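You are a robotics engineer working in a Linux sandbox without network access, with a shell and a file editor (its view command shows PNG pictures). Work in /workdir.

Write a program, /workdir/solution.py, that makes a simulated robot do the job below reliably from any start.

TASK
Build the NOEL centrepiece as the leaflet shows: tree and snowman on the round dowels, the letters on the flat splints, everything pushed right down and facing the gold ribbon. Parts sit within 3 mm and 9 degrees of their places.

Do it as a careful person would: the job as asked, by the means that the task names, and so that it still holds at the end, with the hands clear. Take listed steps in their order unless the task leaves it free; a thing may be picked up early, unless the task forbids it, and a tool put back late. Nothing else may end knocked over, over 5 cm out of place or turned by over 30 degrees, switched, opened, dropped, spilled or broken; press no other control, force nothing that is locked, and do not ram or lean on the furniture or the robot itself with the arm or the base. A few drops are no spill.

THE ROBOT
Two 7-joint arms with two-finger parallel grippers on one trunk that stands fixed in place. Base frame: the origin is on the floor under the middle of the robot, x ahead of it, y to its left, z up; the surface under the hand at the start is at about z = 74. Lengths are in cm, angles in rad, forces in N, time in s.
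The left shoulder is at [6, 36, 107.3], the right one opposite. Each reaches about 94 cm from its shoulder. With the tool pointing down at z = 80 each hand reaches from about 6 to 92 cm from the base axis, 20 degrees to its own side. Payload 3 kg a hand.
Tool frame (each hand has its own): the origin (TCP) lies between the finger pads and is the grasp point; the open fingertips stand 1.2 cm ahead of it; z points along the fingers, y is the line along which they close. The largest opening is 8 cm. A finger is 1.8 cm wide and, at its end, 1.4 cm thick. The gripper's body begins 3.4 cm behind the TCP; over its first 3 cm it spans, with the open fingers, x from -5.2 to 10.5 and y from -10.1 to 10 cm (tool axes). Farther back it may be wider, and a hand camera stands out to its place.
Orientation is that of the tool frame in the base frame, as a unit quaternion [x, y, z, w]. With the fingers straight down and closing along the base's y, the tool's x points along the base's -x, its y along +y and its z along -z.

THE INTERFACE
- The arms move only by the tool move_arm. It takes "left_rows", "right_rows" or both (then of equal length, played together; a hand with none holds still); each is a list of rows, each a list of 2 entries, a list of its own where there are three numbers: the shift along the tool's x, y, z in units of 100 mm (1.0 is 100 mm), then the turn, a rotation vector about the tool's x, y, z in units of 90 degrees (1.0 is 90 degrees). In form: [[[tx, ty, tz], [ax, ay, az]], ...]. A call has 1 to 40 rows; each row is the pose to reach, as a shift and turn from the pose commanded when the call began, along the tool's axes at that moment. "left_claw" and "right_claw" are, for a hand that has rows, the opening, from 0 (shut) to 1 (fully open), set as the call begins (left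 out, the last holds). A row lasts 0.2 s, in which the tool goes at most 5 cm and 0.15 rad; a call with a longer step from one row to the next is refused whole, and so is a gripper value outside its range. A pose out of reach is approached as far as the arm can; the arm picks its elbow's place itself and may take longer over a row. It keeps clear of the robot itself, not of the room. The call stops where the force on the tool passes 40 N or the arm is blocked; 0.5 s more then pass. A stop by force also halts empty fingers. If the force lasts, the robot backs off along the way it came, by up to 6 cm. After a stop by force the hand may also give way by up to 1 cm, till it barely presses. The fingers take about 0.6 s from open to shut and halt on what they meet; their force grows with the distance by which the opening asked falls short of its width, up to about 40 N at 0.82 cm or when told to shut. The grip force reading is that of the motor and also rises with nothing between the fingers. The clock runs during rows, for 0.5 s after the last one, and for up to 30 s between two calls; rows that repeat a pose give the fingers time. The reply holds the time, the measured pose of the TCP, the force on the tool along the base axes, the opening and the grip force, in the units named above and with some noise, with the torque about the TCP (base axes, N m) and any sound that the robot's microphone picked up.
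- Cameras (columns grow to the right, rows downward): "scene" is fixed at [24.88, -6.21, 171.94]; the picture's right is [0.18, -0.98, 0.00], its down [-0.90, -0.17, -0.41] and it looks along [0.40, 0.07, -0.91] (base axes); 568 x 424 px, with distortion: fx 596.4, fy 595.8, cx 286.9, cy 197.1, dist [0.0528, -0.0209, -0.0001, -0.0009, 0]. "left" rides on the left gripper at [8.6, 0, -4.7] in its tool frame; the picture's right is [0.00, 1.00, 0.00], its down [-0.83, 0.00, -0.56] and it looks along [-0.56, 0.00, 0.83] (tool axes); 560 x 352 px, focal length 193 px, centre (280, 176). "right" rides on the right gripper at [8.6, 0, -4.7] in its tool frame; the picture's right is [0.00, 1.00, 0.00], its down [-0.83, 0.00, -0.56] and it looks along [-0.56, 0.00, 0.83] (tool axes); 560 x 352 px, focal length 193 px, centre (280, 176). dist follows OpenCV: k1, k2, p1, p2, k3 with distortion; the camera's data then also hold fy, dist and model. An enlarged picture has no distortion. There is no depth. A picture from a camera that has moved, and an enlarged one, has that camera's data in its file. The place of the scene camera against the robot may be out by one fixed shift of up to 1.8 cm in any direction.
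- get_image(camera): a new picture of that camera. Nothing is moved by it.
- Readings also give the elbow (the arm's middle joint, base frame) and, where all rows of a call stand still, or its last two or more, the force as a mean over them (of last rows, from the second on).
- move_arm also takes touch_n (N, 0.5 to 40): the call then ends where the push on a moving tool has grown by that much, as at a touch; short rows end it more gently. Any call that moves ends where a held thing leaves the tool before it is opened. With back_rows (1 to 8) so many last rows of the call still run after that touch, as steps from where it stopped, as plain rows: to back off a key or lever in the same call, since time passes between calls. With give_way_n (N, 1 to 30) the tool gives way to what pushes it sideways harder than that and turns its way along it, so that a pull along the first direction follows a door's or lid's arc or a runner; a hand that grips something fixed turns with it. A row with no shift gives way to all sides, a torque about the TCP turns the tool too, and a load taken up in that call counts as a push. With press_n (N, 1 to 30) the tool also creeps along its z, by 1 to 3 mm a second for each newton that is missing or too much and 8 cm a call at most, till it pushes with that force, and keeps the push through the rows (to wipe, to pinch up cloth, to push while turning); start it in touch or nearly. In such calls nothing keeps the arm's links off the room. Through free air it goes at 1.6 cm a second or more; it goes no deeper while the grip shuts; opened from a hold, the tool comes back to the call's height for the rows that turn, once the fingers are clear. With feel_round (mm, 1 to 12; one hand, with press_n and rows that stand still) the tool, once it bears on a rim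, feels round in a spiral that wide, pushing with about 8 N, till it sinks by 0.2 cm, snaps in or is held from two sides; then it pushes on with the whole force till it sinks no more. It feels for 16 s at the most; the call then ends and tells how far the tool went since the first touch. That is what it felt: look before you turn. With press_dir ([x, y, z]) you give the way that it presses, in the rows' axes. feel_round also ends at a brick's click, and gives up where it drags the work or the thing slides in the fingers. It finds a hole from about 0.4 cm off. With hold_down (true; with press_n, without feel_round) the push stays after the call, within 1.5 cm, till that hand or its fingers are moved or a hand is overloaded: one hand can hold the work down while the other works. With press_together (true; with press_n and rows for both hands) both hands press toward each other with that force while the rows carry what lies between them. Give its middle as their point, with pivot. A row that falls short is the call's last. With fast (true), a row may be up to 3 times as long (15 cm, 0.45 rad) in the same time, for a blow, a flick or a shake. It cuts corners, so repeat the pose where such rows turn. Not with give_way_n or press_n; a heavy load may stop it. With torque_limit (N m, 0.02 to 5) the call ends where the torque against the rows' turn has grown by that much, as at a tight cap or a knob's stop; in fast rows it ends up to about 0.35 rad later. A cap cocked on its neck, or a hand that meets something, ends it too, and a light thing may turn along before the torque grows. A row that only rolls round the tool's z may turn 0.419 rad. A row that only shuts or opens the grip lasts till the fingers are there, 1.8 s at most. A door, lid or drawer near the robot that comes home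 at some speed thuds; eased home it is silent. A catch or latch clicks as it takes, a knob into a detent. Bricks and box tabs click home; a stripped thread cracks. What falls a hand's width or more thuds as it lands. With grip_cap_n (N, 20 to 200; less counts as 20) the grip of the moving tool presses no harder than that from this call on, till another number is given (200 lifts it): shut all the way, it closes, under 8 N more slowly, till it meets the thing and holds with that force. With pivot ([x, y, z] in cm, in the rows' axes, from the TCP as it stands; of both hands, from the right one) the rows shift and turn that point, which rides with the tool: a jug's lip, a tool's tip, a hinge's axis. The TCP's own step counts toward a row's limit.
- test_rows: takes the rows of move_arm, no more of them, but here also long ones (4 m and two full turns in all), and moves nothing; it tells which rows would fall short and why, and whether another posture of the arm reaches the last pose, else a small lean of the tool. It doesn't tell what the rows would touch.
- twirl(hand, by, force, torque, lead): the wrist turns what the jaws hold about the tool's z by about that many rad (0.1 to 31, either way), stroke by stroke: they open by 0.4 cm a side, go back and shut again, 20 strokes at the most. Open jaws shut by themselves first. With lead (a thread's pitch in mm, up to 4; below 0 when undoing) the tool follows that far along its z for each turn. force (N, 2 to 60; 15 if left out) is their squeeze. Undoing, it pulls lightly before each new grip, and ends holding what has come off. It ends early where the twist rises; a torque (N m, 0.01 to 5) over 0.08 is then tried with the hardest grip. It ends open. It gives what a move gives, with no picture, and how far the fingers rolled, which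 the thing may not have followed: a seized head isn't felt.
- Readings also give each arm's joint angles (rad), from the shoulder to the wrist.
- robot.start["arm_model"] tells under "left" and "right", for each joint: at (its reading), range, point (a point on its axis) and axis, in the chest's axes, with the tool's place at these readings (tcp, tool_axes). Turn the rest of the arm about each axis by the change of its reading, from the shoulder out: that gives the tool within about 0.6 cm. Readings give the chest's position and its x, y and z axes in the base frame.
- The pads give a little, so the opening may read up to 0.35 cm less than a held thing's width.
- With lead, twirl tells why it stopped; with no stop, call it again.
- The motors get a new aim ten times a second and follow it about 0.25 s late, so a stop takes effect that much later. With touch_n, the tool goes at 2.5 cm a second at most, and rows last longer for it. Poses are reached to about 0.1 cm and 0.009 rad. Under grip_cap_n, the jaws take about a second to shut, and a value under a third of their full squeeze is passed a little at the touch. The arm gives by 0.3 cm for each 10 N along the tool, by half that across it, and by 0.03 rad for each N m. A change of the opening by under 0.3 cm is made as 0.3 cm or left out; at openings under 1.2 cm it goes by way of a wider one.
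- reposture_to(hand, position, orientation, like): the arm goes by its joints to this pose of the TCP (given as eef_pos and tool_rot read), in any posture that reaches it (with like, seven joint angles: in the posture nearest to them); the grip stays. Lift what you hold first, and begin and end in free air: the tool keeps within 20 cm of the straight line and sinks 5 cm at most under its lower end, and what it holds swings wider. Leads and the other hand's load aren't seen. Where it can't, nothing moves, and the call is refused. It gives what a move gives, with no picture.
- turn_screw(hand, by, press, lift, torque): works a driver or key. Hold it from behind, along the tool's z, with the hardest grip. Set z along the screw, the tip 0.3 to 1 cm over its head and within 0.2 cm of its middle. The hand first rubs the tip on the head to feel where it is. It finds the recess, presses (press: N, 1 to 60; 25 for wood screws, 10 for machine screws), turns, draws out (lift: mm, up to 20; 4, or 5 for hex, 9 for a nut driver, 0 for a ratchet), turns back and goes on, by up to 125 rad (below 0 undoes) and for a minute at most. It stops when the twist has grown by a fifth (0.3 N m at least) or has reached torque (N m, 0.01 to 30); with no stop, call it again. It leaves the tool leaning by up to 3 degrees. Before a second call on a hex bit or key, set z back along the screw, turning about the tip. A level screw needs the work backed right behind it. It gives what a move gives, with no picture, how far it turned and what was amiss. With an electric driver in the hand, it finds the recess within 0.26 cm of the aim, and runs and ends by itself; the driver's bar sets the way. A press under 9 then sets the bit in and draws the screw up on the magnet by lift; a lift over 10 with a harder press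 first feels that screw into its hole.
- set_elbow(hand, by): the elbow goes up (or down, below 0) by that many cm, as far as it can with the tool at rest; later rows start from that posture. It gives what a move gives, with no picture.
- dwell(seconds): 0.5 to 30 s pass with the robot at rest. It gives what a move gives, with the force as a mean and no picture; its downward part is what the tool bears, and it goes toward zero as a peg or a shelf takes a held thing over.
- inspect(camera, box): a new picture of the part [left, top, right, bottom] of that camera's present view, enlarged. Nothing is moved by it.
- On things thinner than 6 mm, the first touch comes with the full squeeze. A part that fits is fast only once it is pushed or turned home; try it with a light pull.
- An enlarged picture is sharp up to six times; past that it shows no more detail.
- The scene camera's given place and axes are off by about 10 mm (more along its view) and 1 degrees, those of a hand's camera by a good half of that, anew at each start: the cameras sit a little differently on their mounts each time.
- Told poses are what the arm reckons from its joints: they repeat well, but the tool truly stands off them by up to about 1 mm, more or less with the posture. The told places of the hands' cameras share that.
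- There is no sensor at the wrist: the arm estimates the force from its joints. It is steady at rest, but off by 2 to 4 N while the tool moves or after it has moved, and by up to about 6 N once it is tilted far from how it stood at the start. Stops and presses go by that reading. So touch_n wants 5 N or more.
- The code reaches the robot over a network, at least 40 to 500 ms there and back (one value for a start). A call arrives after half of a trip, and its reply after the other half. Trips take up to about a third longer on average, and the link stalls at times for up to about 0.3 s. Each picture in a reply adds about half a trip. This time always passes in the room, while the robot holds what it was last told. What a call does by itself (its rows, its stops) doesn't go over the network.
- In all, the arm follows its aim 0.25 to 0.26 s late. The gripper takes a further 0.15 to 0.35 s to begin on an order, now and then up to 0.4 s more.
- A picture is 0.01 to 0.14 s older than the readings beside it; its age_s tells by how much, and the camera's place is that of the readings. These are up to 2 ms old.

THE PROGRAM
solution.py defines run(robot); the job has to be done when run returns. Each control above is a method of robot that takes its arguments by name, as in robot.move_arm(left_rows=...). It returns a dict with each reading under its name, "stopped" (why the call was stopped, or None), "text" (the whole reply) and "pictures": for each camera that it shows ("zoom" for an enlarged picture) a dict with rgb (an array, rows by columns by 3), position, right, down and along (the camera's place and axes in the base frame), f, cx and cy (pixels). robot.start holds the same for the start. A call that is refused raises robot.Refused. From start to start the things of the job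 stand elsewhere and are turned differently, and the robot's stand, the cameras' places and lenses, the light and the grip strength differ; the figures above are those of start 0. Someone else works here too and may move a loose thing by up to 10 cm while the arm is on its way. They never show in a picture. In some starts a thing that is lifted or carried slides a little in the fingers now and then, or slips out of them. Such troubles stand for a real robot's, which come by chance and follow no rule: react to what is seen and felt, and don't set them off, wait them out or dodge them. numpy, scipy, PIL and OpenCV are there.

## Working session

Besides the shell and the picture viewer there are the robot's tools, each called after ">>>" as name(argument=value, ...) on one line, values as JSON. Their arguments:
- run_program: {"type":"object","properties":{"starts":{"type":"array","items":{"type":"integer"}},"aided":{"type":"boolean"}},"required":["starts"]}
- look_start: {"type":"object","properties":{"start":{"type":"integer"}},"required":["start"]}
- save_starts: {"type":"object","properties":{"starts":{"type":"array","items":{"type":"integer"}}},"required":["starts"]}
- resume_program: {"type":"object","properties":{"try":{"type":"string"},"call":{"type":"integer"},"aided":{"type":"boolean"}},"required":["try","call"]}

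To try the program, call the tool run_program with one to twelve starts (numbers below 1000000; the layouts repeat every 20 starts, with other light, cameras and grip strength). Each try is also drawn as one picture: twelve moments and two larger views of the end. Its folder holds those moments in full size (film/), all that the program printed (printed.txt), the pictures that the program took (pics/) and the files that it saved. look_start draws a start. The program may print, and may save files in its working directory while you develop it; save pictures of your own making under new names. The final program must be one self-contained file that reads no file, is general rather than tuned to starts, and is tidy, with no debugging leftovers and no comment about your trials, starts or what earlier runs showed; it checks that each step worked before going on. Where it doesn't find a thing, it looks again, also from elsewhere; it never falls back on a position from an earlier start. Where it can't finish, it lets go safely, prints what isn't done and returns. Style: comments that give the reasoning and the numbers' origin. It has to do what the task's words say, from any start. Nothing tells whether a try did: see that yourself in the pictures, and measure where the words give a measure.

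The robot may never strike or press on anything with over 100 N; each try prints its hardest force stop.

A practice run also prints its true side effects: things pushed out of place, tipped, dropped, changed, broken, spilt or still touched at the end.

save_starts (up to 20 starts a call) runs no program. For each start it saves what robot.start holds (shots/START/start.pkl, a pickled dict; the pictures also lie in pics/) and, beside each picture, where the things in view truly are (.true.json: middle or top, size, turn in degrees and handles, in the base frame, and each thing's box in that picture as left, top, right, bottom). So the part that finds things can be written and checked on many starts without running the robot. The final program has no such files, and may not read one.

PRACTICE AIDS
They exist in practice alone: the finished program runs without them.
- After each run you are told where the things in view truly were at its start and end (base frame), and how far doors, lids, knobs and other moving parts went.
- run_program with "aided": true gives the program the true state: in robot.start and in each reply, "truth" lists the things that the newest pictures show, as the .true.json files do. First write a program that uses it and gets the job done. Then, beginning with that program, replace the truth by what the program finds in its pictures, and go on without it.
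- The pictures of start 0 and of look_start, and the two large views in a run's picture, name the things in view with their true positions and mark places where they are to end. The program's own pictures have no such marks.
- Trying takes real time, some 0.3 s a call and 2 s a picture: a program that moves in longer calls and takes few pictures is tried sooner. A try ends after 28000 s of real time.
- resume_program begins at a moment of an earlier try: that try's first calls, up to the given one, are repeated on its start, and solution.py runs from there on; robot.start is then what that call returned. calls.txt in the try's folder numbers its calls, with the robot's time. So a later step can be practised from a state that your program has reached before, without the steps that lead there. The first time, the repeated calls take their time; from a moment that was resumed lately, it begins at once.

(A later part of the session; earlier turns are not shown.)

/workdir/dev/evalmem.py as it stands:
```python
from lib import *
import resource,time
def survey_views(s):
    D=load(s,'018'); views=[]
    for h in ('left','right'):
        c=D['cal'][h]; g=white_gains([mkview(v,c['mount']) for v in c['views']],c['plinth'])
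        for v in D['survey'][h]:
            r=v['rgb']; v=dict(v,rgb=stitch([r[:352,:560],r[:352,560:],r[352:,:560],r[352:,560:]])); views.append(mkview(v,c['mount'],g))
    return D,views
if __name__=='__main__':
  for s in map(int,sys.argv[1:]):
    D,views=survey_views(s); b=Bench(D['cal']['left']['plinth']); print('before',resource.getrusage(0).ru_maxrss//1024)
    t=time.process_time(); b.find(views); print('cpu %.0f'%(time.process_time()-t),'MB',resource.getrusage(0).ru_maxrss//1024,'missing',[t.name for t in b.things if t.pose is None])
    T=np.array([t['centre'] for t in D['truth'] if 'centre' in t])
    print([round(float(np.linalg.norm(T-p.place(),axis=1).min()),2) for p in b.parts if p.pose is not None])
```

```bash
cd /workdir/dev; cat src/e_bench.py
```

```text
# ---------------------------------------------------------------- what is on the table

UPRIGHT = [np.eye(3)]
LEANING = UPRIGHT + turns_about_z(turn(EX * 0.42), 8)  # a flat part may lie across the board's edge
ALL_ROUND = np.arange(24) * np.pi / 12
ACROSS, ALONG = (np.pi / 2, -np.pi / 2), (0, np.pi)  # closing on a part's front and back, or on its sides
PITCHES = np.radians((0, 12, -12, 24, -24, 36, -36, 48, -48, 58, -58))
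HOLE_DEPTH = 2.1

Grip = namedtuple("Grip", "tool width shut cost")  # the tool's pose in the part's frame


def grips(point, bearings, width, squash=None, cost=0.0, facing=0.0, pitches=PITCHES, short=0.0):
    """Ways to close across a width with the pads' middle at a point of a part, or so far short of it.
    Foam is squashed by so much; without a squash the jaws shut with their least force. Facing
    is the cost of a camera that can't see the part's front."""
    found = []
    for bearing, pitch in itertools.product(bearings, pitches):
        axes = turn(EZ * bearing) @ turn(EY * pitch) @ DOWN
        found.append(Grip(pose(point - (PAD_MIDDLE + short) * axes[:, 2], axes), width, width - squash if squash else 0,
                          cost + facing * (1 - np.cos(bearing)) / 2))
    return found


def any_way(point, bearings, width, squash=None, cost=0.0, short=0.0):
    """Grips from all round their closing line, for a part that has fallen. Where it lies aslant,
    one finger would reach the ground first, so there are also some with just the fingertips."""
    return [grip for less in (0, 0.4)
            for grip in grips(point, bearings, width, squash, cost + 2 * less, pitches=ALL_ROUND, short=short + less)]


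class Thing:
    """Something to be found in the pictures. Its pose is None as long as that is unknown."""

    def __init__(self, name, shape, stances):
        self.name, self.shape, self.stances = name, shape, stances
        self.pose = self.last_place = None
        self.mirages = []  # places where it seemed to be, until a closer look

    def place(self):
        """Where its middle is, or was last."""
        return self.last_place if self.pose is None else apply(self.pose, self.shape.middle)

    def lose(self):
        self.last_place, self.pose = self.place(), None


class Part(Thing):
    """A piece of the kit. Its seat is in the plinth's frame, on a peg or in a hole. It fits in
    that many turns (symmetry), and may be let go that far over its seat to slide down (slide).
    Its grips serve to seat it, its spare grips only to take it up and pass it on."""

    def __init__(self, name, shape, stances, symmetry, holds, spares, seat, peg=None, slide=0.0, foam=True):
        super().__init__(name, shape, stances)
        self.symmetry, self.grips, self.spares, self.seat = symmetry, holds, spares, np.asarray(seat, float)
        self.peg, self.slide, self.foam = peg, slide, foam
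        self.height, self.ball = shape.corners[:, 2].max(), shape.paint == "white"
        # How far it travels from its first touch of the peg or the hole to its seat.
        self.depth = peg.seat[2] + peg.height - self.seat[2] if peg else HOLE_DEPTH
        self.done = self.moved = False
        self.origin = None  # where it last stood on the board
        self.steps = self.aims = 0

    def turns(self, placed):
        """The poses that look the same as this one."""
        return [pose(placed[:3, 3], placed[:3, :3] @ axes) for axes in turns_about_z(np.eye(3), self.symmetry)]

    def end_for_end(self, placed):
        """A stick looks the same that way round, too."""
        return placed @ pose(EZ * self.height, turn(EY * np.pi))

    def fallen(self):
        return tilt_of(self.pose) > (0.3 if self.ball else 0.6)


def tier(name, shape, level, dowel):
    # The pads have to reach the rim, which is only 0.7 high. A deep squash squeezes big round
    # parts out sideways, so these get about 3 N. The palm meets the dowel before the lower tiers
    # are down: once they are 1.5 cm on, they slide the rest.
    width = 2 * shape.corners[:, 0].max()
    squash = min(0.18 * width, 0.8) if width > 3 else None
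    holds = grips(EZ * 1.2, ALL_ROUND, width, squash) + grips(EZ * 1.45, ALL_ROUND, width, squash, 0.5)
    spares = any_way(EZ * 0.1, ALL_ROUND, width, squash or 0.5)
    return Part(name, shape, LEANING, 24, holds, spares, HOLES[0] + EZ * level, dowel, slide=7.3 - level)


def ball(name, shape, level, dowel, slide):
    """A ball is held across its middle. Fallen, any line through it will do that misses its flat ends."""
    middle, width = shape.pieces[0].middle, 2 * shape.corners[:, 1].max()
    holds = grips(middle, ALL_ROUND, width, 1.0, facing=0.8)
    spares = [grip._replace(tool=pose(middle, turn(swing(EY, line))) @ grip.tool)
              for grip in any_way(np.zeros(3), (0,), width, 1.0) for line in spiral(80) if abs(line[2]) < 0.8]
    if shape is HEAD:  # the nose has to be between the pads, or beside them
        holds, spares = ([grip for grip in group if abs(grip.tool[0, 1]) < 0.72 or abs(grip.tool[0, 0]) > 0.55]
                         for group in (holds, spares))
    return Part(name, shape, UPRIGHT, 1, holds, spares, HOLES[1] + EZ * level, dowel, slide=slide)


def letter(name, shape, symmetry, splint, tops, sides):
    """A letter is seated by its faces near one of its tops. By its sides (middle, height, width) it holds
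    only with a squash that shortens its slot too much, unless they are close together."""
    holds = [grip for u in tops for z in (5.3, 5.8) for grip in grips((0, -u, z), ACROSS, 2.0, 0.25, 0.2 * abs(u) + z - 5.3)]
    inside = shape.core[np.unique(shape.core[:, 1:].round(), axis=0, return_index=True)[1]]
    spares = [grip for _, y, z in inside if z < 3 for grip in any_way((0, y, z), ACROSS, 2.0, 0.25)]
    for u, z, width in sides:
        holds += grips((0, -u, z), ALONG, width, 0.15, 0.6) if width < 3 else []
        spares += any_way((0, -u, z), ALONG, width, 0.85 if width > 3 else 0.22, 0.3, short=0.3)
    stances = turns_about_z(np.eye(3), 30 // symmetry, 2 * np.pi / symmetry)
    return Part(name, shape, stances, symmetry, holds, spares, splint.seat + EZ * HOLE_DEPTH, splint)


def stick(name, shape, symmetry, holds, heights, hole, slide):
    """Where it lies, the fingertips stop over it and feel the rest of their way down."""
    spares = [grip for z in heights for bearings, width in zip((ACROSS, ALONG), np.ptp(shape.corners, axis=0))
              for grip in grips(EZ * z, bearings, width, pitches=ACROSS, short=1.05)]
    return Part(name, shape, [], symmetry, holds, spares, hole - EZ * HOLE_DEPTH, slide=slide, foam=False)


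def kit():
    """The parts in the leaflet's order. Among the splints and the letters that is free: the palm
    has no room beside the snowman, so the splint and the letter there are held by their sides,
    which needs an empty rack for the one and no neighbour for the other."""
    dowels = [stick(f"the {name}'s dowel", DOWEL, 24, grips(EZ * 8.8, ALL_ROUND, 0.6), (3.5, 5, 2), hole, 0.5)
              for name, hole in zip(("tree", "snowman"), HOLES)]
    splint_holds = grips(EZ * 3.0, ACROSS, 0.3) + grips(EZ * 3.0, ALONG, 0.8, cost=0.8)
    n, o, e, l = (stick(f"the {name}'s splint", SPLINT, 2, splint_holds, (0.4,), hole, 0.6)
                  for name, hole in zip("NOEL", HOLES[2:]))
    tiers = [tier(f"the {size} tier", shape, 2 * k, dowels[0])
             for k, (size, shape) in enumerate(zip(("largest", "large", "small", "smallest"), TIERS))]
    star = Part("the star", STAR, turns_about_z(np.eye(3), 12, np.pi), 2,
                [grip for y, z in ((0, 3.2), (0, 3.7), (0.7, 3.4), (-0.7, 3.4))
                 for grip in grips((0, y, z), ACROSS, 1.0, cost=abs(y) + z - 3.2)],
                any_way(EZ * 0.7, np.add.outer(ALONG, (0, 0.1, -0.1)).ravel(), 2.24, short=0.35) + any_way(EZ * 0.2, ACROSS, 2.0, cost=0.3),
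                HOLES[0] + EZ * 8, dowels[0], foam=False)
    body, head = ball("the body", BODY, 0, dowels[1], 4.0), ball("the head", HEAD, 4.5, dowels[1], 0.5)
    hat = Part("the hat", HAT, LEANING, 24,
               grips(EZ * 1.4, ALL_ROUND, 2.22) + grips(EZ * 1.7, ALL_ROUND, 2.22, cost=0.3),
               any_way(EZ * -0.25, ALL_ROUND, 3.4, 0.7) + any_way(EZ * 1.6, ALL_ROUND, 2.22, cost=0.2),
               HOLES[1] + EZ * 8, dowels[1])
    return [*dowels, *tiers, star, body, head, hat, o, n, e, l,
            letter("the N", LETTER_N, 1, n, (0, 3.6), ((1.8, 5.0, 5.1), (1.8, 1.5, 5.1))),
            letter("the L", LETTER_L, 1, l, (-1.4,), ((-1.4, 5.2, 1.6), (0, 0.75, 4.4), (-1.4, 2.6, 1.6))),
            letter("the O", LETTER_O, 2, o, (0, -0.8, 0.8), ((0, 4.0, 5.1), (0, 2.2, 5.1))),
            letter("the E", LETTER_E, 1, e, (0, -1.35, 1.35), ((0, 5.3, 4.5), (0, 0.75, 4.5)))]


def overlap(a, b):
    """Whether two (shape, pose) pairs claim the same room. A thin shape also fits just inside
    the edge of a thick one of its paint, as a splint does in its rack."""
    (one, here), (other, there) = a, b
    middle = apply(inverse(there) @ here, one.middle)
    if np.linalg.norm(middle - other.middle) > one.radius + other.radius:
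        return False
    return (other.holds(apply(inverse(there) @ here, one.core)) or one.holds(apply(inverse(here) @ there, other.core))
            or len(one.pieces) == 1 and any(piece.paint == one.paint and piece.distance(middle) < 0.05 for piece in other.pieces))


class Bench:
    """Where everything stands, as last seen."""
    CELL = 0.3
    SURE = 0.45  # a shape is there if this share of its edges shows; chance gives up to about a third

    def __init__(self, plinth):
        self.frame = pose(plinth[:3, 3], turn(EZ * yaw_of(plinth)))
        self.parts = kit()
        self.leaflet = Thing("the leaflet", LEAFLET, [turn(EZ * yaw) for yaw in np.radians(np.arange(-21, 22, 1.5))])
        stances = turns_about_z(np.eye(3), 18, np.pi)
        # Each rack with what it holds and where.
        self.racks = [(Thing("the dowels' rack", DOWEL_RACK, stances), DOWEL, (1.92, -1.92)),
                      (Thing("the splints' rack", SPLINT_RACK, stances), SPLINT, (-3.9, -1.3, 1.3, 3.9))]
        self.things = [self.leaflet, *(rack for rack, _, _ in self.racks), *self.parts]

    def solids(self, *but):
        """The shape and pose of all that is known."""
        return [(BOARD, self.frame), (PLINTH, self.frame)] + [
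            (thing.shape, thing.pose) for thing in self.things if thing.pose is not None and thing not in but]

    def relief(self, *but):
        return Relief(self.solids(*but), self.frame[2, 3] + TABLE_TOP)

    def off_board(self, points):
        """How far points lie outside the board, seen from above; below 0 if they are over it."""
        return np.max(np.abs(apply(inverse(self.frame), points)[..., :2] - (3, 0)) - (15, 38), -1)

    def cells(self, low, high, cell):
        """Points on the table, the board and the plinth, in a rectangle of the plinth's frame."""
        grid = np.mgrid[low[0]:high[0]:cell, low[1]:high[1]:cell, :1].reshape(3, -1).T
        off_board, off_plinth = self.off_board(apply(self.frame, grid)), np.max(np.abs(grid[:, :2]) - (6.2, 12.8), 1)
        levels = ((TABLE_TOP, off_board > -1), (BOARD_TOP, (off_board < 1) & (off_plinth > 0)), (0, off_plinth < 1))
        return apply(self.frame, np.vstack([grid[where] + EZ * z for z, where in levels]))

    def seat(self, part):
        return self.frame @ pose(part.seat)

    def loose_near(self, part, distance):
        """The parts near one that stand free on the table."""
        return [other for other in self.parts if other.stances and not other.done and other is not part
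                and other.pose is not None and np.linalg.norm(other.place() - part.place()) < distance]

    def turned(self, part):
        """How far a part is from facing the ribbon."""
        return min(abs(wrap(yaw_of(p) - yaw_of(self.frame))) for p in part.turns(part.pose)) if part.symmetry < 3 else 0

    def threaded(self, part):
        """Whether a part is on its peg or in its hole. A letter that is back to front has to come off again."""
        x, y, z = apply(inverse(self.frame), part.pose[:3, 3]) - part.seat
        return (np.hypot(x, y) < 0.7 and -0.5 < z < part.depth - 0.2 and tilt_of(part.pose) < 0.35
                and (part.shape.paint != "red" or self.turned(part) < 1))

    def fit(self, thing, guess, views, **options):
        return fit(thing.shape, guess, views, self.solids(thing, self.leaflet)[1:], **options)

    def rests(self, shape, placed, relief):
        """Whether a shape lies on what is under it, with its weight between the points that bear."""
        points = apply(placed, shape.skin)
        gaps = points[:, 2] - relief.heights(points, 0.125)
        bearing = points[gaps < max(gaps.min(), -0.2) + 0.25] - points.mean(0)
        return gaps.min() < 0.5 and (bearing @ lathe([(1, 0)], 12).T).max(0).min() > -0.15

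    def guesses(self, thing, cells, views):
        """Rough poses, in batches from the likely to the unlikely. A part that has gone from where it was
        may have fallen on any side, or against something, and seldom lands far off."""
        shape, standing = thing.shape, search(thing.shape, thing.stances, cells, views)
        if thing not in self.parts or thing.last_place is None or thing.ball:
            yield standing
            return
        near = np.linalg.norm((cells - thing.last_place)[:, :2], axis=1) < 18
        lying = stances_on(resting_sides(shape), shape, thing.symmetry)
        yield standing + search(shape, lying, cells[near], views)
        yield search(shape, stances_on(spiral(80), shape, thing.symmetry), cells[near], views)
        yield search(shape, lying, cells[~near], views)

    def candidates(self, thing, cells, views):
        """Scored poses for a thing that clash with nothing known."""
        shape, relief, found = thing.shape, self.relief(), []
        for batch in self.guesses(thing, cells, views):
            for guess in batch:
                chosen = best_views(views, apply(guess, shape.middle))
                placed, score, seen = self.fit(thing, guess, chosen, spread=(0.5, 0.5, 0.5, 0.2, 0.2, 0.2))
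                score -= 0.15 * (not self.rests(shape, placed, relief))
                if (score > self.SURE and seen > 3 * shape.radius
                        and not any(overlap((shape, placed), solid) for solid in self.solids())
                        and not any(np.linalg.norm(apply(placed, shape.middle) - place) < 1 for place in thing.mirages)):
                    found.append((score, thing, placed))
            if any(entry[0] > 1.6 * self.SURE for entry in found):
                break
        return sorted(found, key=lambda entry: -entry[0])[:6]

    def find_leaflet(self, views):
        cells = self.cells((24, -20), (44, 20), 0.5)
        fits = [fit(LEAFLET, guess, views, reaches=(1, 0.6, 0.3, 0.2), spread=(1, 1, 0.1, 0.005, 0.005, 0.05))
                for guess in search(LEAFLET, self.leaflet.stances, cells, views, tile=40)]
        placed, score, _ = max(fits, key=lambda entry: entry[1], default=(None, 0, 0))
        if score > self.SURE:
            self.leaflet.pose = placed

    def find_in_racks(self, views):
        for rack, shape, places in self.racks:
            sticks = [part for part in self.parts if part.shape is shape]
            for guess in (rack.pose @ pose((0, y, 0)) for y in places if rack.pose is not None):
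                missing = next((part for part in sticks if part.pose is None), None)
                if missing and not any(part.pose is not None and overlap((shape, guess), (shape, part.pose)) for part in sticks):
                    placed, score, _ = self.fit(missing, guess, best_views(views, apply(guess, shape.middle)),
                                                spread=(0.1, 0.1, 0.1, 0.04, 0.04, 0.05), pivot=np.zeros(3))
                    if score > self.SURE:
                        missing.pose = placed

    def find_on_seats(self, views):
        """A part that was lost sight of may be on its seat after all."""
        for part in self.parts:
            if part.pose is None and part.last_place is not None and (not part.peg or part.peg.done):
                chosen = best_views(views, apply(self.seat(part), part.shape.middle))
                fits = [self.fit(part, shifted(self.seat(part), EZ * z), chosen, spread=(0.2, 0.2, 0.3, 0.05, 0.05, 0.15))
                        for z in np.arange(0, part.depth, 0.5)]
                placed, score, seen = max(fits, key=lambda entry: entry[1])
                if score > 1.3 * self.SURE and seen > 3 * part.shape.radius:
                    part.pose = self.refined(part, placed, chosen)[0]

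    def find(self, views):
        """Looks for all that is missing. A small letter or tier also fits on a bigger one, so things of
        one paint are shared out among their candidates together."""
        if self.leaflet.pose is None:
            self.find_leaflet(views)
        # Whatever moved one thing may have moved others. Past 35 cm a view is out by more than they may have.
        for thing in self.things[1:]:
            if thing.pose is not None and thing.stances and not getattr(thing, "done", False):
                near = [view for view in best_views(views, thing.place()) if view.scale(thing.place()) > view.f / 35]
                self.refit(thing, near * (len(near) > 1), False)
        self.find_on_seats(views)
        self.find_in_racks(views)
        missing = [thing for thing in self.things[1:] if thing.pose is None and (thing.stances or thing.last_place is not None)]
        ground = self.cells((-18, -50), (32, 50), self.CELL)
        tops = np.c_[ground[:, :2], self.relief(self.leaflet).heights(ground)]  # what falls may land on another thing
        ground = np.vstack([ground, tops[tops[:, 2] > ground[:, 2] + 1]])
        for paint in dict.fromkeys(thing.shape.paint for thing in missing):
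            cells = painted_cells(paint, ground, views, self.CELL, self.solids())
            options = [self.candidates(thing, cells, views) for thing in missing if thing.shape.paint == paint]
            shares = ([entry for entry in share if entry] for share in itertools.product(*([*o, None] for o in options)))
            for share in sorted(shares, key=lambda share: -sum(entry[0] for entry in share)):
                if not any(overlap((a.shape, here), (b.shape, there))
                           for (_, a, here), (_, b, there) in itertools.combinations(share, 2)):
                    for _, thing, placed in share:
                        thing.pose = placed
                    break
        for thing in (thing for thing in missing if thing.pose is not None):
            thing.pose = self.settled(thing, self.refined(thing, thing.pose, best_views(views, thing.place()))[0])
        self.find_in_racks(views)

    def refined(self, thing, placed, views):
        """A pose that is nearly right, fitted closely, and its score."""
        def closely(guess):
            return self.fit(thing, guess, views, reaches=(0.25, 0.15, 0.1), spread=(0.2, 0.2, 0.2, 0.1, 0.1, 0.1), slack=0.03)[:2]

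        shape = thing.shape
        if shape.paint == "red":  # half a turn out, a letter still fits with two thirds of its edges
            twins = [closely(placed @ pose(shape.middle, turn(half)) @ pose(-shape.middle)) for half in np.pi * np.eye(3)]
            placed = max((placed, closely(placed)[1] + 0.03), *twins, key=lambda entry: entry[1])[0]
        if shape.paint in ("white", "red"):
            placed = best_turn(shape, placed, views, self.solids(thing))
        return closely(placed)

    @staticmethod
    def settled(thing, placed):
        """A thing that seems to lean by under 7 degrees stands upright. A round one that doesn't
        is taken to have its y axis level, as its grips are laid out from there."""
        if not thing.stances and placed[2, 2] < 0:
            placed = thing.end_for_end(placed)
        axes, up = placed[:3, :3], placed[:3, 2]
        if tilt_of(placed) < 0.12:
            axes = turn(EZ * yaw_of(placed))
        elif getattr(thing, "symmetry", 1) > 2:
            level = unit(np.cross(EZ, up + 1e-6 * EX))
            axes = np.c_[np.cross(level, up), level, up]
        return squared(pose(apply(placed, thing.shape.middle), axes) @ pose(-thing.shape.middle))

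    def refit(self, thing, views, close=True):
        """Fits a thing where it last stood. Returns whether it is there; one that is hidden is taken to be."""
        placed, score, seen = self.fit(thing, thing.pose, views, spread=(0.3, 0.3, 0.07, 0.03, 0.03, 0.1), slack=0.02)
        if seen > 2 * thing.shape.radius:
            if score < 0.75 * self.SURE:
                thing.lose()
            elif close or gap(placed, thing.pose)[0] > 0.3:
                thing.pose = placed
        return thing.pose is not None

    def faults(self, part):
        """What is wrong with a part's pose, by the task's 3 mm and 9 degrees less what a fit may be out."""
        off = apply(inverse(self.frame), part.place()) - part.seat - part.shape.middle
        return [text for text, wrong in (("not pushed down", abs(off[2]) > 0.3), ("off its place", np.hypot(*off[:2]) > 0.45),
                                         ("turned", self.turned(part) > 0.11), ("leaning", tilt_of(part.pose) > 0.14)) if wrong]
```

```bash
cd /workdir/dev; cat hook_log.py hook_drop.py lg.sh drop.txt; cat resume.txt 2>/dev/null; cat evalrelay.py; ./lg.sh ../runs/045_start23 2>/dev/null | tail -70 | cut -c1-220
```

```text
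# ---- dev hook: logging
import pickle, time, os, traceback
np.set_printoptions(precision=2,suppress=True,linewidth=200)
LOG=open('log.txt','w'); ST=dict(t=0,calls=0,n=0,truth=[]); FITS=[]; RT={}
def log(*a): print('%4d %5.0f'%(ST['calls'],ST['t']),*a,file=LOG,flush=True)
class Spy:
    def __init__(s,r): s.r=r; s.start=r.start; s.Refused=r.Refused
    def __getattr__(s,k):
        f=getattr(s.r,k)
        def g(**kw):
            ST['calls']+=1
            t0=time.time(); r=f(**kw); e=RT.setdefault(k,[0,0]); e[0]+=1; e[1]+=time.time()-t0
            ST['t']=r.get('time_s',ST['t'])
            if r.get('truth'): ST['truth']=r['truth']
            if k=='move_arm':
                n='left' if 'left_rows' in kw else 'right'
                tail=[l for l in r['text'].split('\n') if 'heard' in l or 'sound' in l]
                if r['stopped'] or tail: log('   STOP',(r['stopped'] or '').split(';')[0][11:],tail,r[n+'_eef_pos'],r[n+'_contact_force'])
            if k=='test_rows' and 'short' in r['text']: log('   test',r['text'][:5],r['text'].split('(',1)[-1][:110])
            return r
        return g
def draw(shape,placed,view,others=(),warp=np.eye(4)):
    img=np.ascontiguousarray(np.uint8(np.clip(view.rgb,0,255)))
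    index,crease,points,pixels,normals=outline(shape,warp@placed,view,[*others,*in_the_way(view,shape)])
    if len(index)<2: return img
    off,sure=find_edges(view,pixels,normals,shape.paints[index],crease,0.08*np.median(view.scale(points)))
    for p,s in zip(pixels,sure):
        cv2.circle(img,tuple(int(round(x)) for x in p*16),24,(0,255,255) if s>0.5 else (255,0,255),-1,cv2.LINE_AA,4)
    return img
_bfit=Bench.fit
def bfit(self,thing,guess,views,**o):
    r=_bfit(self,thing,guess,views,**o); del FITS[:-150]; FITS.append((thing,guess,views,o,r,self.solids(thing,self.leaflet)[1:])); return r
Bench.fit=bfit
def dump(tag,thing):
    F=[f for f in FITS if f[0] is thing]
    if not F: return ''
    thing,guess,views,o,(X,sc,seen),others=max(F,key=lambda f:f[4][1]); ST['n']+=1
    name='%03d_%s_%s'%(ST['n'],tag,thing.name[4:].replace("'s ",'_').replace(' ','_'))
    os.makedirs('ov',exist_ok=True)
    if views: cv2.imwrite('ov/'+name+'.jpg',np.hstack([draw(thing.shape,X,v,others,squashed(v,o.get('squash',(1,))[0])) for v in views[:2]])[...,::-1])
    pickle.dump(dict(guess=guess,X=X,o=o,thing=thing.name,others=[(t.name,t.pose) for t in JOB[0].bench.things if t.pose is not None and t is not thing],frame=JOB[0].bench.frame,
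        views=[dict(tool=v.tool,camera=v.camera,f=v.f,middle=v.middle,jpg=cv2.imencode('.png',np.uint8(np.clip(v.rgb,0,255)))[1],opening=v.opening,gains=v.gains,load=v.load and (v.load.part.name,v.load.pose)) for v in views]),open('ov/'+name+'.pkl','wb'))
    d=apply(X,thing.shape.middle)-apply(guess,thing.shape.middle)
    return '[%d] sc %.2f seen %.0f d %s r %s n%d'%(ST['n'],sc,seen,d,np.degrees(rotvec_of(X@inverse(guess))).round(1),len(F))
def wrapm(cls,name,after=None,before=None):
    f=getattr(cls,name)
    def g(self,*a,**k):
        if before: before(self,*a,**k)
        try: r=f(self,*a,**k)
        except Mishap as e:
            if after: after(self,'MISHAP',*a,**k)
            log('  MISHAP',name,e); raise
        if after: after(self,r,*a,**k)
        return r
    setattr(cls,name,g)
def pl(s,r,poses,**o):
    if r and 'short' in r: log('   play',r,'miss %.2f %.3f'%gap(poses[-1],s.measured),'trim',s.trim[:3,3])
wrapm(Arm,'play',pl)
def clear(*a,**k): FITS.clear()
def say(p):
    g=p.grip.tool; y,l=yaw_and_lean(p.goal@g); y0,l0=yaw_and_lean(p.start@g)
    return f"{p.part.name} {p.arm.name} cost {p.cost:.2f} w {p.grip.width:.1f} open {p.opening:.1f} at {(g[:3,3]+.3*g[:3,2]).round(1)} from {p.part.place().round(1)} yaw {np.degrees(y0):.0f} to {p.goal[:3,3].round(1)} yaw {np.degrees(y):.0f} lean {np.degrees(l[:2]).round()} rise {p.rise:.2f}"
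def ih(s,r,arm,*a):
    if not isinstance(r,str): LAST['held']=r
    rel='' if isinstance(r,str) else 'rel %s %s'%(((r@arm.load.grip.tool)@pose(EZ*.3))[:3,3]-EZ*.3,np.degrees(rotvec_of(r@arm.load.grip.tool)).round(1))
    log('   hand w',arm.width,'N',arm.squeeze,rel,dump('hand',arm.load.part).split(' d ')[0],'n',len(FITS),'z %.2f'%arm.measured[2,3],'F',arm.force)
wrapm(Job,'in_hand',ih,clear)
wrapm(Job,'sight',lambda s,r,arm,part,h: log('   sight',r if isinstance(r,str) else r-apply(s.bench.frame,part.seat+EZ*part.depth),dump('peg',part.peg) if part.peg else ''),clear)
wrapm(Job,'examine',lambda s,r,part: log('  examine',part.name,'' if part.pose is None else (apply(inverse(s.bench.frame),part.place())-part.seat-part.shape.middle,'yaw %.1f tilt %.1f'%(np.degrees(yaw_of(part.pose)),np.degrees(tilt_of(part.pose)))),dump('exam',part).split(' d ')[0]),clear)
wrapm(Job,'pick',None,lambda s,p: log('PICK',say(p),'q',p.arm.joints))
LAST={}
wrapm(Job,'sink',lambda s,r,arm,e,t,w: log('   sink',w,r,'' if isinstance(r,str) else 'foot %s'%((arm.measured@LAST['held']-e)[:3,3])))
wrapm(Job,'adjust',None,lambda s,p: log('ADJUST',say(p)))
wrapm(Job,'let_go',None,lambda s,arm,pl: log('   let go w',arm.width,arm.squeeze,'F',arm.force,'foot',(arm.measured@LAST.get('held',np.eye(4))-pl)[:3,3]))
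wrapm(Arm,'close',lambda s,r,o: log('   close %.2f'%o,r,s.width,s.squeeze))
wrapm(Arm,'untwist',lambda s,r,g: log('   untwist',s.name,s.joints))
wrapm(Job,'next_step',lambda s,r,p: time.process_time()-LAST['c']>8 and log('   planned in %.0f'%(time.process_time()-LAST['c'])),lambda s,p: LAST.update(c=time.process_time()))
wrapm(Job,'pick'); wrapm(Job,'insert'); wrapm(Job,'set_down')
wrapm(Job,'calibrate',lambda s,r,arm,p: log('calib',arm.name,r if r is None or isinstance(r,str) else r[:3,3]))
wrapm(Job,'put_away',None,lambda s,a: log('PUT AWAY'))
def rf(s,r,thing,views,close=True):
    if close or not r: log('   refit',thing.name,r,dump('refit',thing))
wrapm(Bench,'refit',rf,clear)
def fnd(s,r,views):
    log('find: missing',[t.name for t in s.things if t.pose is None],'found',[(t.name,t.place().round(1).tolist(),round(np.degrees(tilt_of(t.pose)))) for t in ST['miss'] if t.pose is not None] if len(ST['miss'])<6 else '','cpu %.0f'%(time.process_time()-ST['c']))
    if len(ST['miss'])<6 or any(t.pose is None for t in s.things):
        ST['n']+=1; os.makedirs('ov',exist_ok=True)
        pickle.dump(dict(missing=[t.name for t in ST['miss']],poses=[t.pose for t in s.things],done=[p.done for p in s.parts],frame=s.frame,views=[dict(tool=v.tool,camera=v.camera,f=v.f,middle=v.middle,jpg=cv2.imencode('.jpg',np.uint8(np.clip(v.rgb,0,255)),[1,97])[1],opening=v.opening,gains=v.gains,load=None) for v in views]),open('ov/%03d_find.pkl'%ST['n'],'wb'))
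    FITS.clear()
def fnd0(s,views): ST['miss']=[t for t in s.things if t.pose is None]; ST['c']=time.process_time()
wrapm(Bench,'find',fnd,fnd0)
def checkpoint(s,part):
    if part.steps>1: return
    pickle.dump(dict(frame=s.bench.frame,poses=[t.pose for t in s.bench.things],done=[p.done for p in s.bench.parts],arms=[(a.mount,a.gains,a.trim,a.aim) for a in s.arms],call=ST['calls']),open('state_%02d.pkl'%s.bench.parts.index(part),'wb'))
    log('== BUILD',s.bench.parts.index(part),part.name)
wrapm(Job,'step',None,checkpoint)
wrapm(Job,'study',lambda s,r,part: log('  study',part.name,'' if part.pose is None else (part.place().round(1),'up',part.pose[:3,2],'yaw %.0f'%np.degrees(yaw_of(part.pose))),dump('study',part)),clear)
def pres(s,r,g):
    if not isinstance(r,str): log('PRESENT',say(r[0]._replace(start=r[0].goal)),'giver z',g.measured[:3,2],'taker z',r[1][:3,2],'q',g.joints)
wrapm(Job,'present',pres); wrapm(Job,'hand_over'); wrapm(Job,'withdraw',None,lambda s,a: log('   withdraw',a.name,[(b.width,b.squeeze,b.force) for b in s.arms]))
wrapm(Job,'drag',lambda s,r,p: log('   dragged to',s.active.measured[:3,3],'F',s.active.force),lambda s,p: log('DRAG',p.name,p.place()))
JOB=[]
def run(robot):
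    job=Job(Spy(robot)); JOB.append(job); t0=time.time()
    if robot.start['time_s']>1:
        words=open('/workdir/dev/resume.txt').read().split(); S=pickle.load(open(words[0],'rb'))
        ST['calls']=S['call']
        def prepare():
            job.bench=Bench(S['frame'])
            for t,p in zip(job.bench.things,S['poses']): t.pose=p
            for t,d in zip(job.bench.parts,S['done']): t.done=d
            for a,v in zip(job.arms,S['arms']): a.mount,a.gains,a.trim,a.aim=v; a.read(robot.start)
            if words[1:]:
                p=job.bench.parts[int(words[1])]; p.pose=None; p.last_place=np.array(words[2:5],float); p.steps=1
                for a in job.arms: a.aim=a.measured
                globals().get('DROPPED',set()).add(int(words[1]))
        job.prepare=prepare
    job.work()
    import resource; log('END cpu %.0f real %.0f MB %d'%(time.process_time(),time.time()-t0,resource.getrusage(0).ru_maxrss//1024),{k:(v[0],round(v[1])) for k,v in RT.items()})
# ---- dev hook: lets go of parts on their way, once each, to practise the recovery
DROPPED=set(); START=int(os.getcwd().split('start')[-1]); RNG=np.random.default_rng(START)
LINES={int(l.split(':')[0]):l.split(':')[1] for l in open('/workdir/dev/drop.txt') if ':' in l}
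DROP=[int(k) for k in LINES[START].split() if k[0]!='+']; ALSO=[int(k) for k in LINES[START].split() if k[0]=='+']
_insert=Job.insert
def insert(self,plan):
    k=self.bench.parts.index(plan.part); arm=plan.arm
    if k in DROP and k not in DROPPED:
        DROPPED.add(k)
        way=self.over(arm,shifted(plan.goal@inverse(arm.load.pose),EZ*(plan.part.depth+4)))
        path=arm.between(arm.aim,way,2.0); n=max(int(len(path)*RNG.uniform(.2,.8)),1)
        arm.move(*path[:n])
        arm.play(path[n:n+3] or path[-1:],**{arm.name+'_claw':1.0}); arm.wait(); arm.wait()
        log('DROPPED at',arm.measured[:3,3])
        raise Mishap('test drop')
    return _insert(self,plan)
Job.insert=insert
def build(self):
    b=self.bench; failed=[]
    for k,part in enumerate(b.parts):
        if k not in DROP+ALSO or part.peg and any(f is part.peg or f.peg is part.peg for f in failed): continue
        t0=ST['t']
        while not part.done:
            part.steps+=1
            try:
                if part.steps>10 or not self.find_missing():
                    failed.append(part); print('GAVE UP',part.name); log('GAVE UP',part.name)
                    b.things=[t for t in b.things if t.pose is not None]
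                    break
                self.step(part)
            except Mishap as e: print(part.name,e); self.recover()
        if k in DROP: print('>>',part.name,part.done,'steps',part.steps,'time %.0f'%(ST['t']-t0))
    return False
Job.build=build
#!/bin/bash
# compact log view: lg.sh RUN from to
grep -v "   test" /workdir/runs/$1/log.txt | awk -v a=${2:-0} -v b=${3:-99999} '$1>=a && $1<=b {$2=""; print}' | grep -v "refit.*True" | sed 's/ seen [0-9]* / /; s/ F \[.*//; s/ q \[.*//; s/ \+/ /g; s/\[ /[/g' | cut -c1-180
22: 0 2 3 4 5 6
28: +0 2 3 4 5 6
34: 1 7 8 9
36: +1 7 8 9
23: 10
31: 12 13 15 17
33: +10 +11 +12 +13 14 15 16 17
35: +1 7 8 9 13 15
/workdir/runs/044_start23/state_10.pkl 10 56.6 11.5 84
from lib import *
import time,os
from evalmem import survey_views
class R:
    start={n+k:v for n in('left','right') for k,v in (('_tool_rot',[0,1,0,0]),('_eef_pos',[50,0,100]),('_contact_force',[0,0,0]),('_gripper_width',8),('_grasp_force',0),('_joint angles',[0]*7))}
arms=[]; arms+=[Arm(R,'left',arms),Arm(R,'right',arms)]
def bench_of(s):
    f=f'/tmp/bench_{s}.pkl'
    if not os.path.exists(f):
        D,views=survey_views(s); b=Bench(D['cal']['left']['plinth']); b.find(views)
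        print('missing',[t.name for t in b.things if t.pose is None])
        pickle.dump((b.frame,[t.pose for t in b.things]),open(f,'wb'))
    fr,ps=pickle.load(open(f,'rb')); b=Bench(fr)
    for t,p in zip(b.things,ps): t.pose=p
    return b
def say(p):
    g=p.grip.tool
    return f"{p.arm.name[0]} c {p.cost:.1f} w {p.grip.width:.1f} at {(g[:3,3]+.3*g[:3,2]).round(1)}"
def lean(t): return round(np.degrees(np.arccos(np.clip(-t[2,2],-1,1))))
if __name__=='__main__':
    b=bench_of(int(sys.argv[1])); rng=np.random.default_rng(int(sys.argv[1])); only=sys.argv[2:]
    for k,part in enumerate(b.parts):
        if not only or str(k) in only:
          sh=part.shape
          downs=list(resting_sides(sh)) if not part.ball else [EX,EY,-EX,EZ,unit((1,0,1)),unit((0,1,1)),unit((1,1,-1)),unit((-1,1,0)),unit((-1,.5,.4)),unit((-1,.5,-.3))]
          kept=[]
          for d in downs:
            if d[2]<-0.9 or any(ax@d@o>0.95 for o in kept for ax in turns_about_z(np.eye(3),part.symmetry)): continue
            kept.append(d)
            spot=Planner(b,arms,part).free_spots()[0]
            ax=turn(EZ*rng.uniform(0,6.28))@turn(swing(d,-EZ)); m=ax@sh.middle
            part.pose=b.settled(part,pose(spot-(*m[:2],(sh.corners@ax[2]).min()),ax))
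            t0=time.process_time(); P=Planner(b,arms,part); D=P.to_seat(part.pose); t1=time.process_time()
            r=next(P.relays(),None); t2=time.process_time()
            s=''
            if r:
                c,mine,tp=P.meetings(r.arm,r.grip,inverse(r.grip.tool))[0]
                s=f"RELAY {say(r)} lean {lean(r.start@r.grip.tool)} -> {say(tp)} meet {c:.1f} leans {lean(mine)},{lean(mine@inverse(r.grip.tool)@tp.grip.tool)} seat {lean(tp.goal@tp.grip.tool)}"
            if not r and not D:
                g=P.grasps(part.pose,part.grips+part.spares); L=[(f[0],s2[0]) for sp in P.free_spots(1) for goal in P.stood_on(sp) for f in [P.plans(g,[goal])] if f for s2 in [P.to_seat(goal)] if s2]
                s='NO RELAY; grasps %d detour %s'%(len(g),sorted((round(float(p.cost),1),round(float(q.cost),1)) for p,q in L)[:3])+' %.0fs'%(time.process_time()-t2)
            print(f"{part.name[4:]:15s} down {d.round(1)}",f"DIRECT {D[0].cost:.1f}" if D else '-',s or 'NO RELAY','%.0f+%.0fs'%(t1-t0,t2-t1),flush=True)
        part.pose=b.seat(part); part.done=True
289 untwist left [-0.12 -0.64 -0.29 2.26 -0.17 1.5 -0.34]
290 hand w 0.73 N 26.3 rel [-0.03 0.06 -0.08] [-0. 1.4 0.1] [15] sc 0.94 n 1 z 106.73
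293 sight [0. 0. 0.]
294 play the arm fell short miss 10.83 0.680 trim [0.07 0. -0.07]
294 MISHAP insert the arm fell short
294 MISHAP step the arm fell short
296 PUT AWAY
305 MISHAP put_away there is no place to put it
306 STOP ['heard: thud'] [52.74, 3.6, 93.99] [0.3, 0.7, 0.3]
310 play the arm fell short miss 16.97 0.012 trim [0.07 0. -0.07]
312 play the arm fell short miss 16.03 0.009 trim [0.07 0. -0.07]
320 STOP row 14 (left hand): the force on the tool passed its limit at 49 N (the readings are from after the stop) (hand on the other arm) [] [53.56, 9.27, 98.73] [3.0, 2.6, -0.4]
321 play the arm fell short miss 0.35 0.072 trim [-0.11 0.06 -0.06]
323 play the arm fell short miss 3.84 0.073 trim [-0.11 0.06 -0.06]
324 untwist left [-0.12 -0.64 -0.28 2.27 -0.17 1.49 -0.34]
327 play the arm fell short miss 12.29 0.014 trim [0.07 0. -0.07]
329 play the arm fell short miss 11.37 0.021 trim [0.07 0. -0.07]
337 play the arm fell short miss 0.79 0.056 trim [-0.11 0.06 -0.06]
340 play the arm fell short miss 3.53 0.053 trim [-0.11 0.06 -0.06]
341 untwist left [-0.12 -0.64 -0.29 2.27 -0.17 1.49 -0.34]
344 play the arm fell short miss 10.60 0.010 trim [0.07 0. -0.07]
346 play the arm fell short miss 9.55 0.009 trim [0.07 0. -0.07]
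364 find: missing [] found [("the O's splint", [50.6, 2.1, 75.0], 90)] cpu 10
366 play the arm fell short miss 8.76 0.016 trim [0.07 0. -0.07]
378 study the O's splint (array([50.6, 2.1, 75. ]), 'up', array([0.75, 0.66, 0. ]), 'yaw -155')
378 DRAG the O's splint [50.62 2.06 75.02]
380 play the arm fell short miss 8.01 0.009 trim [0.07 0. -0.07]
383 play the arm fell short miss 2.71 0.045 trim [-0.11 0.06 -0.06]
384 untwist left [-0.12 -0.64 -0.28 2.27 -0.17 1.5 -0.33]
386 play the arm fell short miss 7.11 0.009 trim [0.07 0. -0.07]
389 play the arm fell short miss 6.12 0.019 trim [0.07 0. -0.07]
390 untwist right [-0.12 -0.64 -0.29 2.26 -0.17 1.49 -0.34]
397 dragged to [50.33 3.07 78.76]
421 find: missing [] found [("the O's splint", [50.3, 2.8, 75.0], 89)] cpu 27
433 study the O's splint (array([50.2, 2.8, 75. ]), 'up', array([0.75, 0.66, 0.01]), 'yaw 39') [19] sc 0.94 d [-0.02 0.01 0.03] r [14.8 13.3 0.1] n1
434 PICK the O's splint left cost 0.43 w 0.8 open 2.2 at [-1. 0. 0.4] from [50.2 2.8 75. ] yaw -139 to [49. 1.8 75. ] yaw -139 lean [-1. -1.] rise 0.00
442 STOP row 14 (left hand): the force on the tool changed by as much as was asked [] [49.4, 2.08, 76.14] [-1.4, 0.8, 0.0]
445 close 0.00 True 0.69 20.9
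446 hand w 0.69 N 20.9 rel [-0. 0.01 -0.27] [0. -1. 0.1] [22] sc 0.99 n 1 z 76.11
449 hand w 0.69 N 20.4 rel [-0.01 0.01 -0.27] [0.1 -0.9 0.2] [23] sc 0.97 n 1 z 79.10
450 hand w 0.69 N 20.4 rel [-0.01 0.01 -0.27] [0.1 -0.9 0.2] [24] sc 0.96 n 1 z 79.10
519 MISHAP present the hands can't meet
519 MISHAP hand_over the hands can't meet
519 MISHAP step the hands can't meet
520 PUT AWAY
524 hand w 0.69 N 20.9 rel [0. 0.01 -0.23] [-0. 0.7 0. ] [25] sc 0.96 n 1 z 78.01
526 let go w 0.69 20.7
543 study the O's splint (array([73.7, 7. , 75. ]), 'up', array([0.68, 0.73, 0. ]), 'yaw 47') [26] sc 0.94 d [-0.17 -0.01 -0.08] r [0.1 -0.2 2.1] n1
544 PICK the O's splint left cost 1.14 w 0.8 open 2.2 at [-1. 0. 0.4] from [73.7 7. 75. ] yaw -133 to [72.6 5.8 74.9] yaw -133 lean [0. -0.] rise 0.00
551 STOP row 18 (left hand): the force on the tool changed by as much as was asked [] [72.93, 6.12, 76.05] [-1.7, 0.1, 0.3]
554 close 0.00 True 0.69 20.3
555 hand w 0.69 N 20.3 rel [-0. 0.01 -0.26] [-0. 0.9 0.3] [29] sc 0.98 n 1 z 76.04
558 hand w 0.69 N 21.2 rel [-0.02 0.01 -0.29] [-0. -0.7 0.2] [30] sc 0.97 n 1 z 79.01
559 hand w 0.69 N 21.2 rel [-0.02 0. -0.29] [-0. -0.8 0.3] [31] sc 0.97 n 1 z 79.01
568 hand w 0.69 N 20.5 rel [-0.01 0.01 -0.27] [-0. 0.5 0.2] [32] sc 0.95 n 1 z 104.92
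568 PRESENT the O's splint right cost 1.62 w 0.8 open 2.0 at [0. 0. 3.] from [73.7 7. 75. ] yaw -0 to [57.2 7.6 75.6] yaw -0 lean [-0. -24.] rise 0.48 giver z [-0. -0.98 -0.22] tak
573 close 0.00 True 0.73 26.5
576 withdraw left [(1.39, 0.1, array([-0.1, -0.3, 0.5])), (0.73, 26.7, array([-1.8, -1.1, 0.4]))]
581 hand w 0.73 N 26.4 rel [-0.06 0.05 -0.13] [-0.1 1.7 0.4] [33] sc 0.92 n 1 z 107.17
590 sight [0.24 0.04 0. ]
592 hand w 0.73 N 26.0 rel [-0.07 0.06 -0.13] [-0.1 1.7 0.3] [34] sc 0.94 n 1 z 85.04
594 hand w 0.73 N 26.7 rel [-0.07 0.05 -0.12] [-0.1 1.5 0.6] [35] sc 0.95 n 1 z 82.01
598 hand w 0.73 N 27.0 rel [0. -0. 0.] [0. 0. 0.] [36] sc 0.90 n 1 z 80.24
598 sink 0.55 True foot [0.1 -0.02 -0.15]
601 hand w 0.73 N 26.4 rel [0. -0. 0.] [0. 0. 0.] [37] sc 0.71 n 1 z 79.29
601 sink 0.8 True foot [0.06 -0.02 -0.16]
601 let go w 0.73 26.4
608 untwist right [-0.12 -0.63 -0.28 2.26 -0.17 1.49 -0.34]
617 examine the O's splint (array([0.25, 0.1 , 0.07]), 'yaw 179.8 tilt 0.6') [38] sc 0.89 seen 12
619 END cpu 135 real 426 MB 233 {'test_rows': (191, 54), 'move_arm': (148, 159), 'inspect': (149, 59), 'reposture_to': (8, 10), 'get_image': (3, 2), 'dwell': (20, 8)}
```

```bash
cd /workdir/dev; awk '$1>=200 && $1<=312' ../runs/045_start23/log.txt | cut -c1-260; awk '$1>=450 && $1<=568' ../runs/045_start23/log.txt | cut -c1-200 | head -50
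```

```text
 208   333 find: missing [] found [("the O's splint", [50.4, 11.3, 75.0], 89)] cpu 4
 208   333   study the O's splint (array([50.4, 11.3, 75. ]), 'up', array([0.6 , 0.8 , 0.02]), 'yaw 56') 
 208   333 DRAG the O's splint [50.42 11.32 74.98]
 211   348    untwist left [-0.12 -0.63 -0.29  2.26 -0.17  1.5  -0.34]
 214   352    refit the O's splint True [6] sc 0.93 seen 10 d [0.   0.03 0.04] r [-1.3 -0.4  0. ] n1
 216   359    STOP row 16 (left hand): the force on the tool changed by as much as was asked [] [50.46, 11.38, 76.39] [-1.1, 0.7, 1.0]
 218   365    dragged to [50.48  8.49 79.01] F [-0.6 -0.2 -2.5]
 242   381 find: missing [] found [("the O's splint", [50.6, 8.4, 74.9], 89)] cpu 3
 254   404   study the O's splint (array([50.6,  8.4, 75. ]), 'up', array([0.6, 0.8, 0. ]), 'yaw 54') [8] sc 0.94 seen 39 d [-0.01 -0.    0.04] r [-4.  -4.  -0.1] n1
 255   404 PICK the O's splint left cost 0.41 w 0.8 open 2.2 at [-1.   0.   0.4] from [50.6  8.4 75. ] yaw -127 to [49.6  7.1 75. ] yaw -127 lean [0. 0.] rise 0.00 q [ 0.42  0.37  0.17  2.27 -0.11  0.51  2.08]
 258   411    refit the O's splint True [9] sc 0.95 seen 9 d [0.01 0.01 0.02] r [-0.7  0.6  0.1] n1
 261   415    refit the O's splint True [10] sc 0.99 seen 9 d [-0.03  0.01  0.01] r [ 0.2 -0.2 -0.1] n1
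 262   419    STOP row 15 (left hand): the force on the tool changed by as much as was asked [] [49.89, 7.41, 76.12] [-2.2, 0.8, -0.9]
 265   424    close 0.00 True 0.69 21.3
 266   424    hand w 0.69 N 21.3 rel [ 0.    0.   -0.31] [-0.  -0.   0.3] [11] sc 1.00 seen 6 n 1 z 76.10 F [-2.3  0.6 -0.9]
 269   427    hand w 0.69 N 20.6 rel [-0.01  0.01 -0.31] [-0.  -0.   0.2] [12] sc 0.98 seen 6 n 1 z 79.06 F [-1.9  1.8 -2.4]
 270   427    hand w 0.69 N 20.6 rel [-0.01  0.   -0.3 ] [-0.  -0.   0.2] [13] sc 0.98 seen 6 n 1 z 79.05 F [-1.9  1.8 -2.4]
 276   436    hand w 0.69 N 20.6 rel [-0.    0.01 -0.31] [-0.   0.1  0.1] [14] sc 0.97 seen 6 n 1 z 104.93 F [-0.2 -1.9  0.1]
 276   436 PRESENT the O's splint right cost 1.62 w 0.8 open 2.0 at [0. 0. 3.] from [50.6  8.4 75. ] yaw -0 to [57.2  7.6 75.6] yaw -0 lean [ -0. -24.] rise 0.48 giver z [-0.01 -0.91 -0.42] taker z [ 0.46  0.7  -0.55] q [-1.11  0.47  1.73  2.4   1.26  0.52  0.
 281   449    close 0.00 True 0.73 25.8
 284   453    withdraw left [(1.39, 0.1, array([-0.5, -0.7,  0.3])), (0.73, 26.6, array([-0.4, -2.3,  1.4]))]
 289   466    untwist left [-0.12 -0.64 -0.29  2.26 -0.17  1.5  -0.34]
 290   466    hand w 0.73 N 26.3 rel [-0.03  0.06 -0.08] [-0.   1.4  0.1] [15] sc 0.94 seen 5 n 1 z 106.73 F [-0.1  0.1  0.9]
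 291   466    test right row 4: joint 6, 7 at its end (1 is at the shoulder); short by 5.5 cm and 0.314 rad; another posture of the arm
 292   466    test right row 4: joint 6, 7 at its end (1 is at the shoulder); short by 5.3 cm and 0.297 rad; another posture of the arm
 293   466    test right row 4: joint 6, 7 at its end (1 is at the shoulder); short by 3.0 cm and 0.209 rad; another posture of the arm
 293   466    sight [0. 0. 0.] 
 294   472    play the arm fell short miss 10.83 0.680 trim [ 0.07  0.   -0.07]
 294   472   MISHAP insert the arm fell short
 294   472   MISHAP step the arm fell short
 296   474 PUT AWAY
 297   474    test right row 3: joint 5, 6, 7 at its end (1 is at the shoulder); short by 2.7 cm and 0.227 rad; another posture of the 
 298   474    test right row 3: joint 6, 7 at its end (1 is at the shoulder); short by 7.5 cm and 0.454 rad; another posture of the arm
 299   474    test right row 2: joint 6, 7 at its end (1 is at the shoulder); short by 5.5 cm and 0.209 rad; another posture of the arm
 300   474    test right row 2: joint 6, 7 at its end (1 is at the shoulder); short by 13.4 cm and 0.279 rad; another posture of the ar
 301   474    test right row 2: joint 6, 7 at its end (1 is at the shoulder); short by 9.6 cm and 0.471 rad; another posture of the arm
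 302   474    test right row 2: joint 6, 7 at its end (1 is at the shoulder); short by 14.7 cm and 0.419 rad; another posture of the ar
 303   474    test right row 2: joint 6, 7 at its end (1 is at the shoulder); short by 5.4 cm and 0.419 rad; another posture of the arm
 304   474    test right row 3: joint 6, 7 at its end (1 is at the shoulder); short by 2.5 cm and 0.349 rad; another posture of the arm
 305   474    test right row 2: joint 6, 7 at its end (1 is at the shoulder); short by 0.7 cm and 0.07 rad; another posture of the arm 
 305   474   MISHAP put_away there is no place to put it
 306   477    STOP  ['heard: thud'] [52.74, 3.6, 93.99] [0.3, 0.7, 0.3]
 309   479    test right row 2: joint 6, 7 at its end (1 is at the shoulder); short by 13.3 cm and 0.175 rad; another posture of the ar
 310   480    play the arm fell short miss 16.97 0.012 trim [ 0.07  0.   -0.07]
 311   480    test right row 2: joint 6, 7 at its end (1 is at the shoulder); short by 13.2 cm and 0.192 rad; another posture of the ar
 312   481    play the arm fell short miss 16.03 0.009 trim [ 0.07  0.   -0.07]
 450   665    hand w 0.69 N 20.4 rel [-0.01  0.01 -0.27] [ 0.1 -0.9  0.2] [24] sc 0.96 seen 6 n 1 z 79.10 F [-0.4  0.7 -1.8]
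 457   665    test right row 5: the arm would meet the other arm; short by 0.6 cm and 0.0 rad; no clear posture reaches the last pose f
 461   665    test right row 5: the arm would meet the other arm; short by 0.7 cm and 0.0 rad; no clear posture reaches the last pose f
 471   665    test right row 5: the arm would meet the other arm; short by 0.4 cm and 0.0 rad; no clear posture reaches the last pose f
 480   665    test right row 5: the arm would meet the other arm; short by 0.6 cm and 0.0 rad; no clear posture reaches the last pose f
 484   665    test right row 5: the arm would meet the other arm; short by 0.7 cm and 0.0 rad; no clear posture reaches the last pose f
 494   665    test right row 5: the arm would meet the other arm; short by 0.4 cm and 0.0 rad; no clear posture reaches the last pose f
 503   665    test right row 5: the arm would meet the other arm; short by 0.6 cm and 0.0 rad; no clear posture reaches the last pose f
 507   665    test right row 5: the arm would meet the other arm; short by 0.7 cm and 0.0 rad; no clear posture reaches the last pose f
 517   665    test right row 5: the arm would meet the other arm; short by 0.4 cm and 0.0 rad; no clear posture reaches the last pose f
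 519   665   MISHAP present the hands can't meet
 519   665   MISHAP hand_over the hands can't meet
 519   665   MISHAP step the hands can't meet
 520   676 PUT AWAY
 524   680    hand w 0.69 N 20.9 rel [ 0.    0.01 -0.23] [-0.   0.7  0. ] [25] sc 0.96 seen 6 n 1 z 78.01 F [-1.6  0.6 -0.8]
 526   684    let go w 0.69 20.7 F [-2.   0.6 -0.4] foot [-0.03  0.01  0.1 ]
 543   704   study the O's splint (array([73.7,  7. , 75. ]), 'up', array([0.68, 0.73, 0.  ]), 'yaw 47') [26] sc 0.94 seen 39 d [-0.17 -0.01 -0.08] r [ 0.1 -0.2  2.1] n1
 544   704 PICK the O's splint left cost 1.14 w 0.8 open 2.2 at [-1.   0.   0.4] from [73.7  7.  75. ] yaw -133 to [72.6  5.8 74.9] yaw -133 lean [ 0. -0.] rise 0.00 q [ 0.76  0.97 -0.46  1.29  0.45  
 547   711    refit the O's splint True [27] sc 0.93 seen 9 d [ 0.01 -0.01  0.02] r [-0.2  0.2  0.1] n1
 550   715    refit the O's splint True [28] sc 0.99 seen 9 d [0.03 0.04 0.01] r [-0.2  0.2 -0.1] n1
 551   720    STOP row 18 (left hand): the force on the tool changed by as much as was asked [] [72.93, 6.12, 76.05] [-1.7, 0.1, 0.3]
 554   724    close 0.00 True 0.69 20.3
 555   724    hand w 0.69 N 20.3 rel [-0.    0.01 -0.26] [-0.   0.9  0.3] [29] sc 0.98 seen 6 n 1 z 76.04 F [-1.2 -0.3 -0.2]
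 558   728    hand w 0.69 N 21.2 rel [-0.02  0.01 -0.29] [-0.  -0.7  0.2] [30] sc 0.97 seen 6 n 1 z 79.01 F [-0.2  0.4 -2.5]
 559   728    hand w 0.69 N 21.2 rel [-0.02  0.   -0.29] [-0.  -0.8  0.3] [31] sc 0.97 seen 6 n 1 z 79.01 F [-0.2  0.4 -2.5]
 568   738    hand w 0.69 N 20.5 rel [-0.01  0.01 -0.27] [-0.   0.5  0.2] [32] sc 0.95 seen 6 n 1 z 104.92 F [-0.3 -0.5  0.1]
 568   738 PRESENT the O's splint right cost 1.62 w 0.8 open 2.0 at [0. 0. 3.] from [73.7  7.  75. ] yaw -0 to [57.2  7.6 75.6] yaw -0 lean [ -0. -24.] rise 0.48 giver z [-0.   -0.98 -0.22] taker z [ 
```

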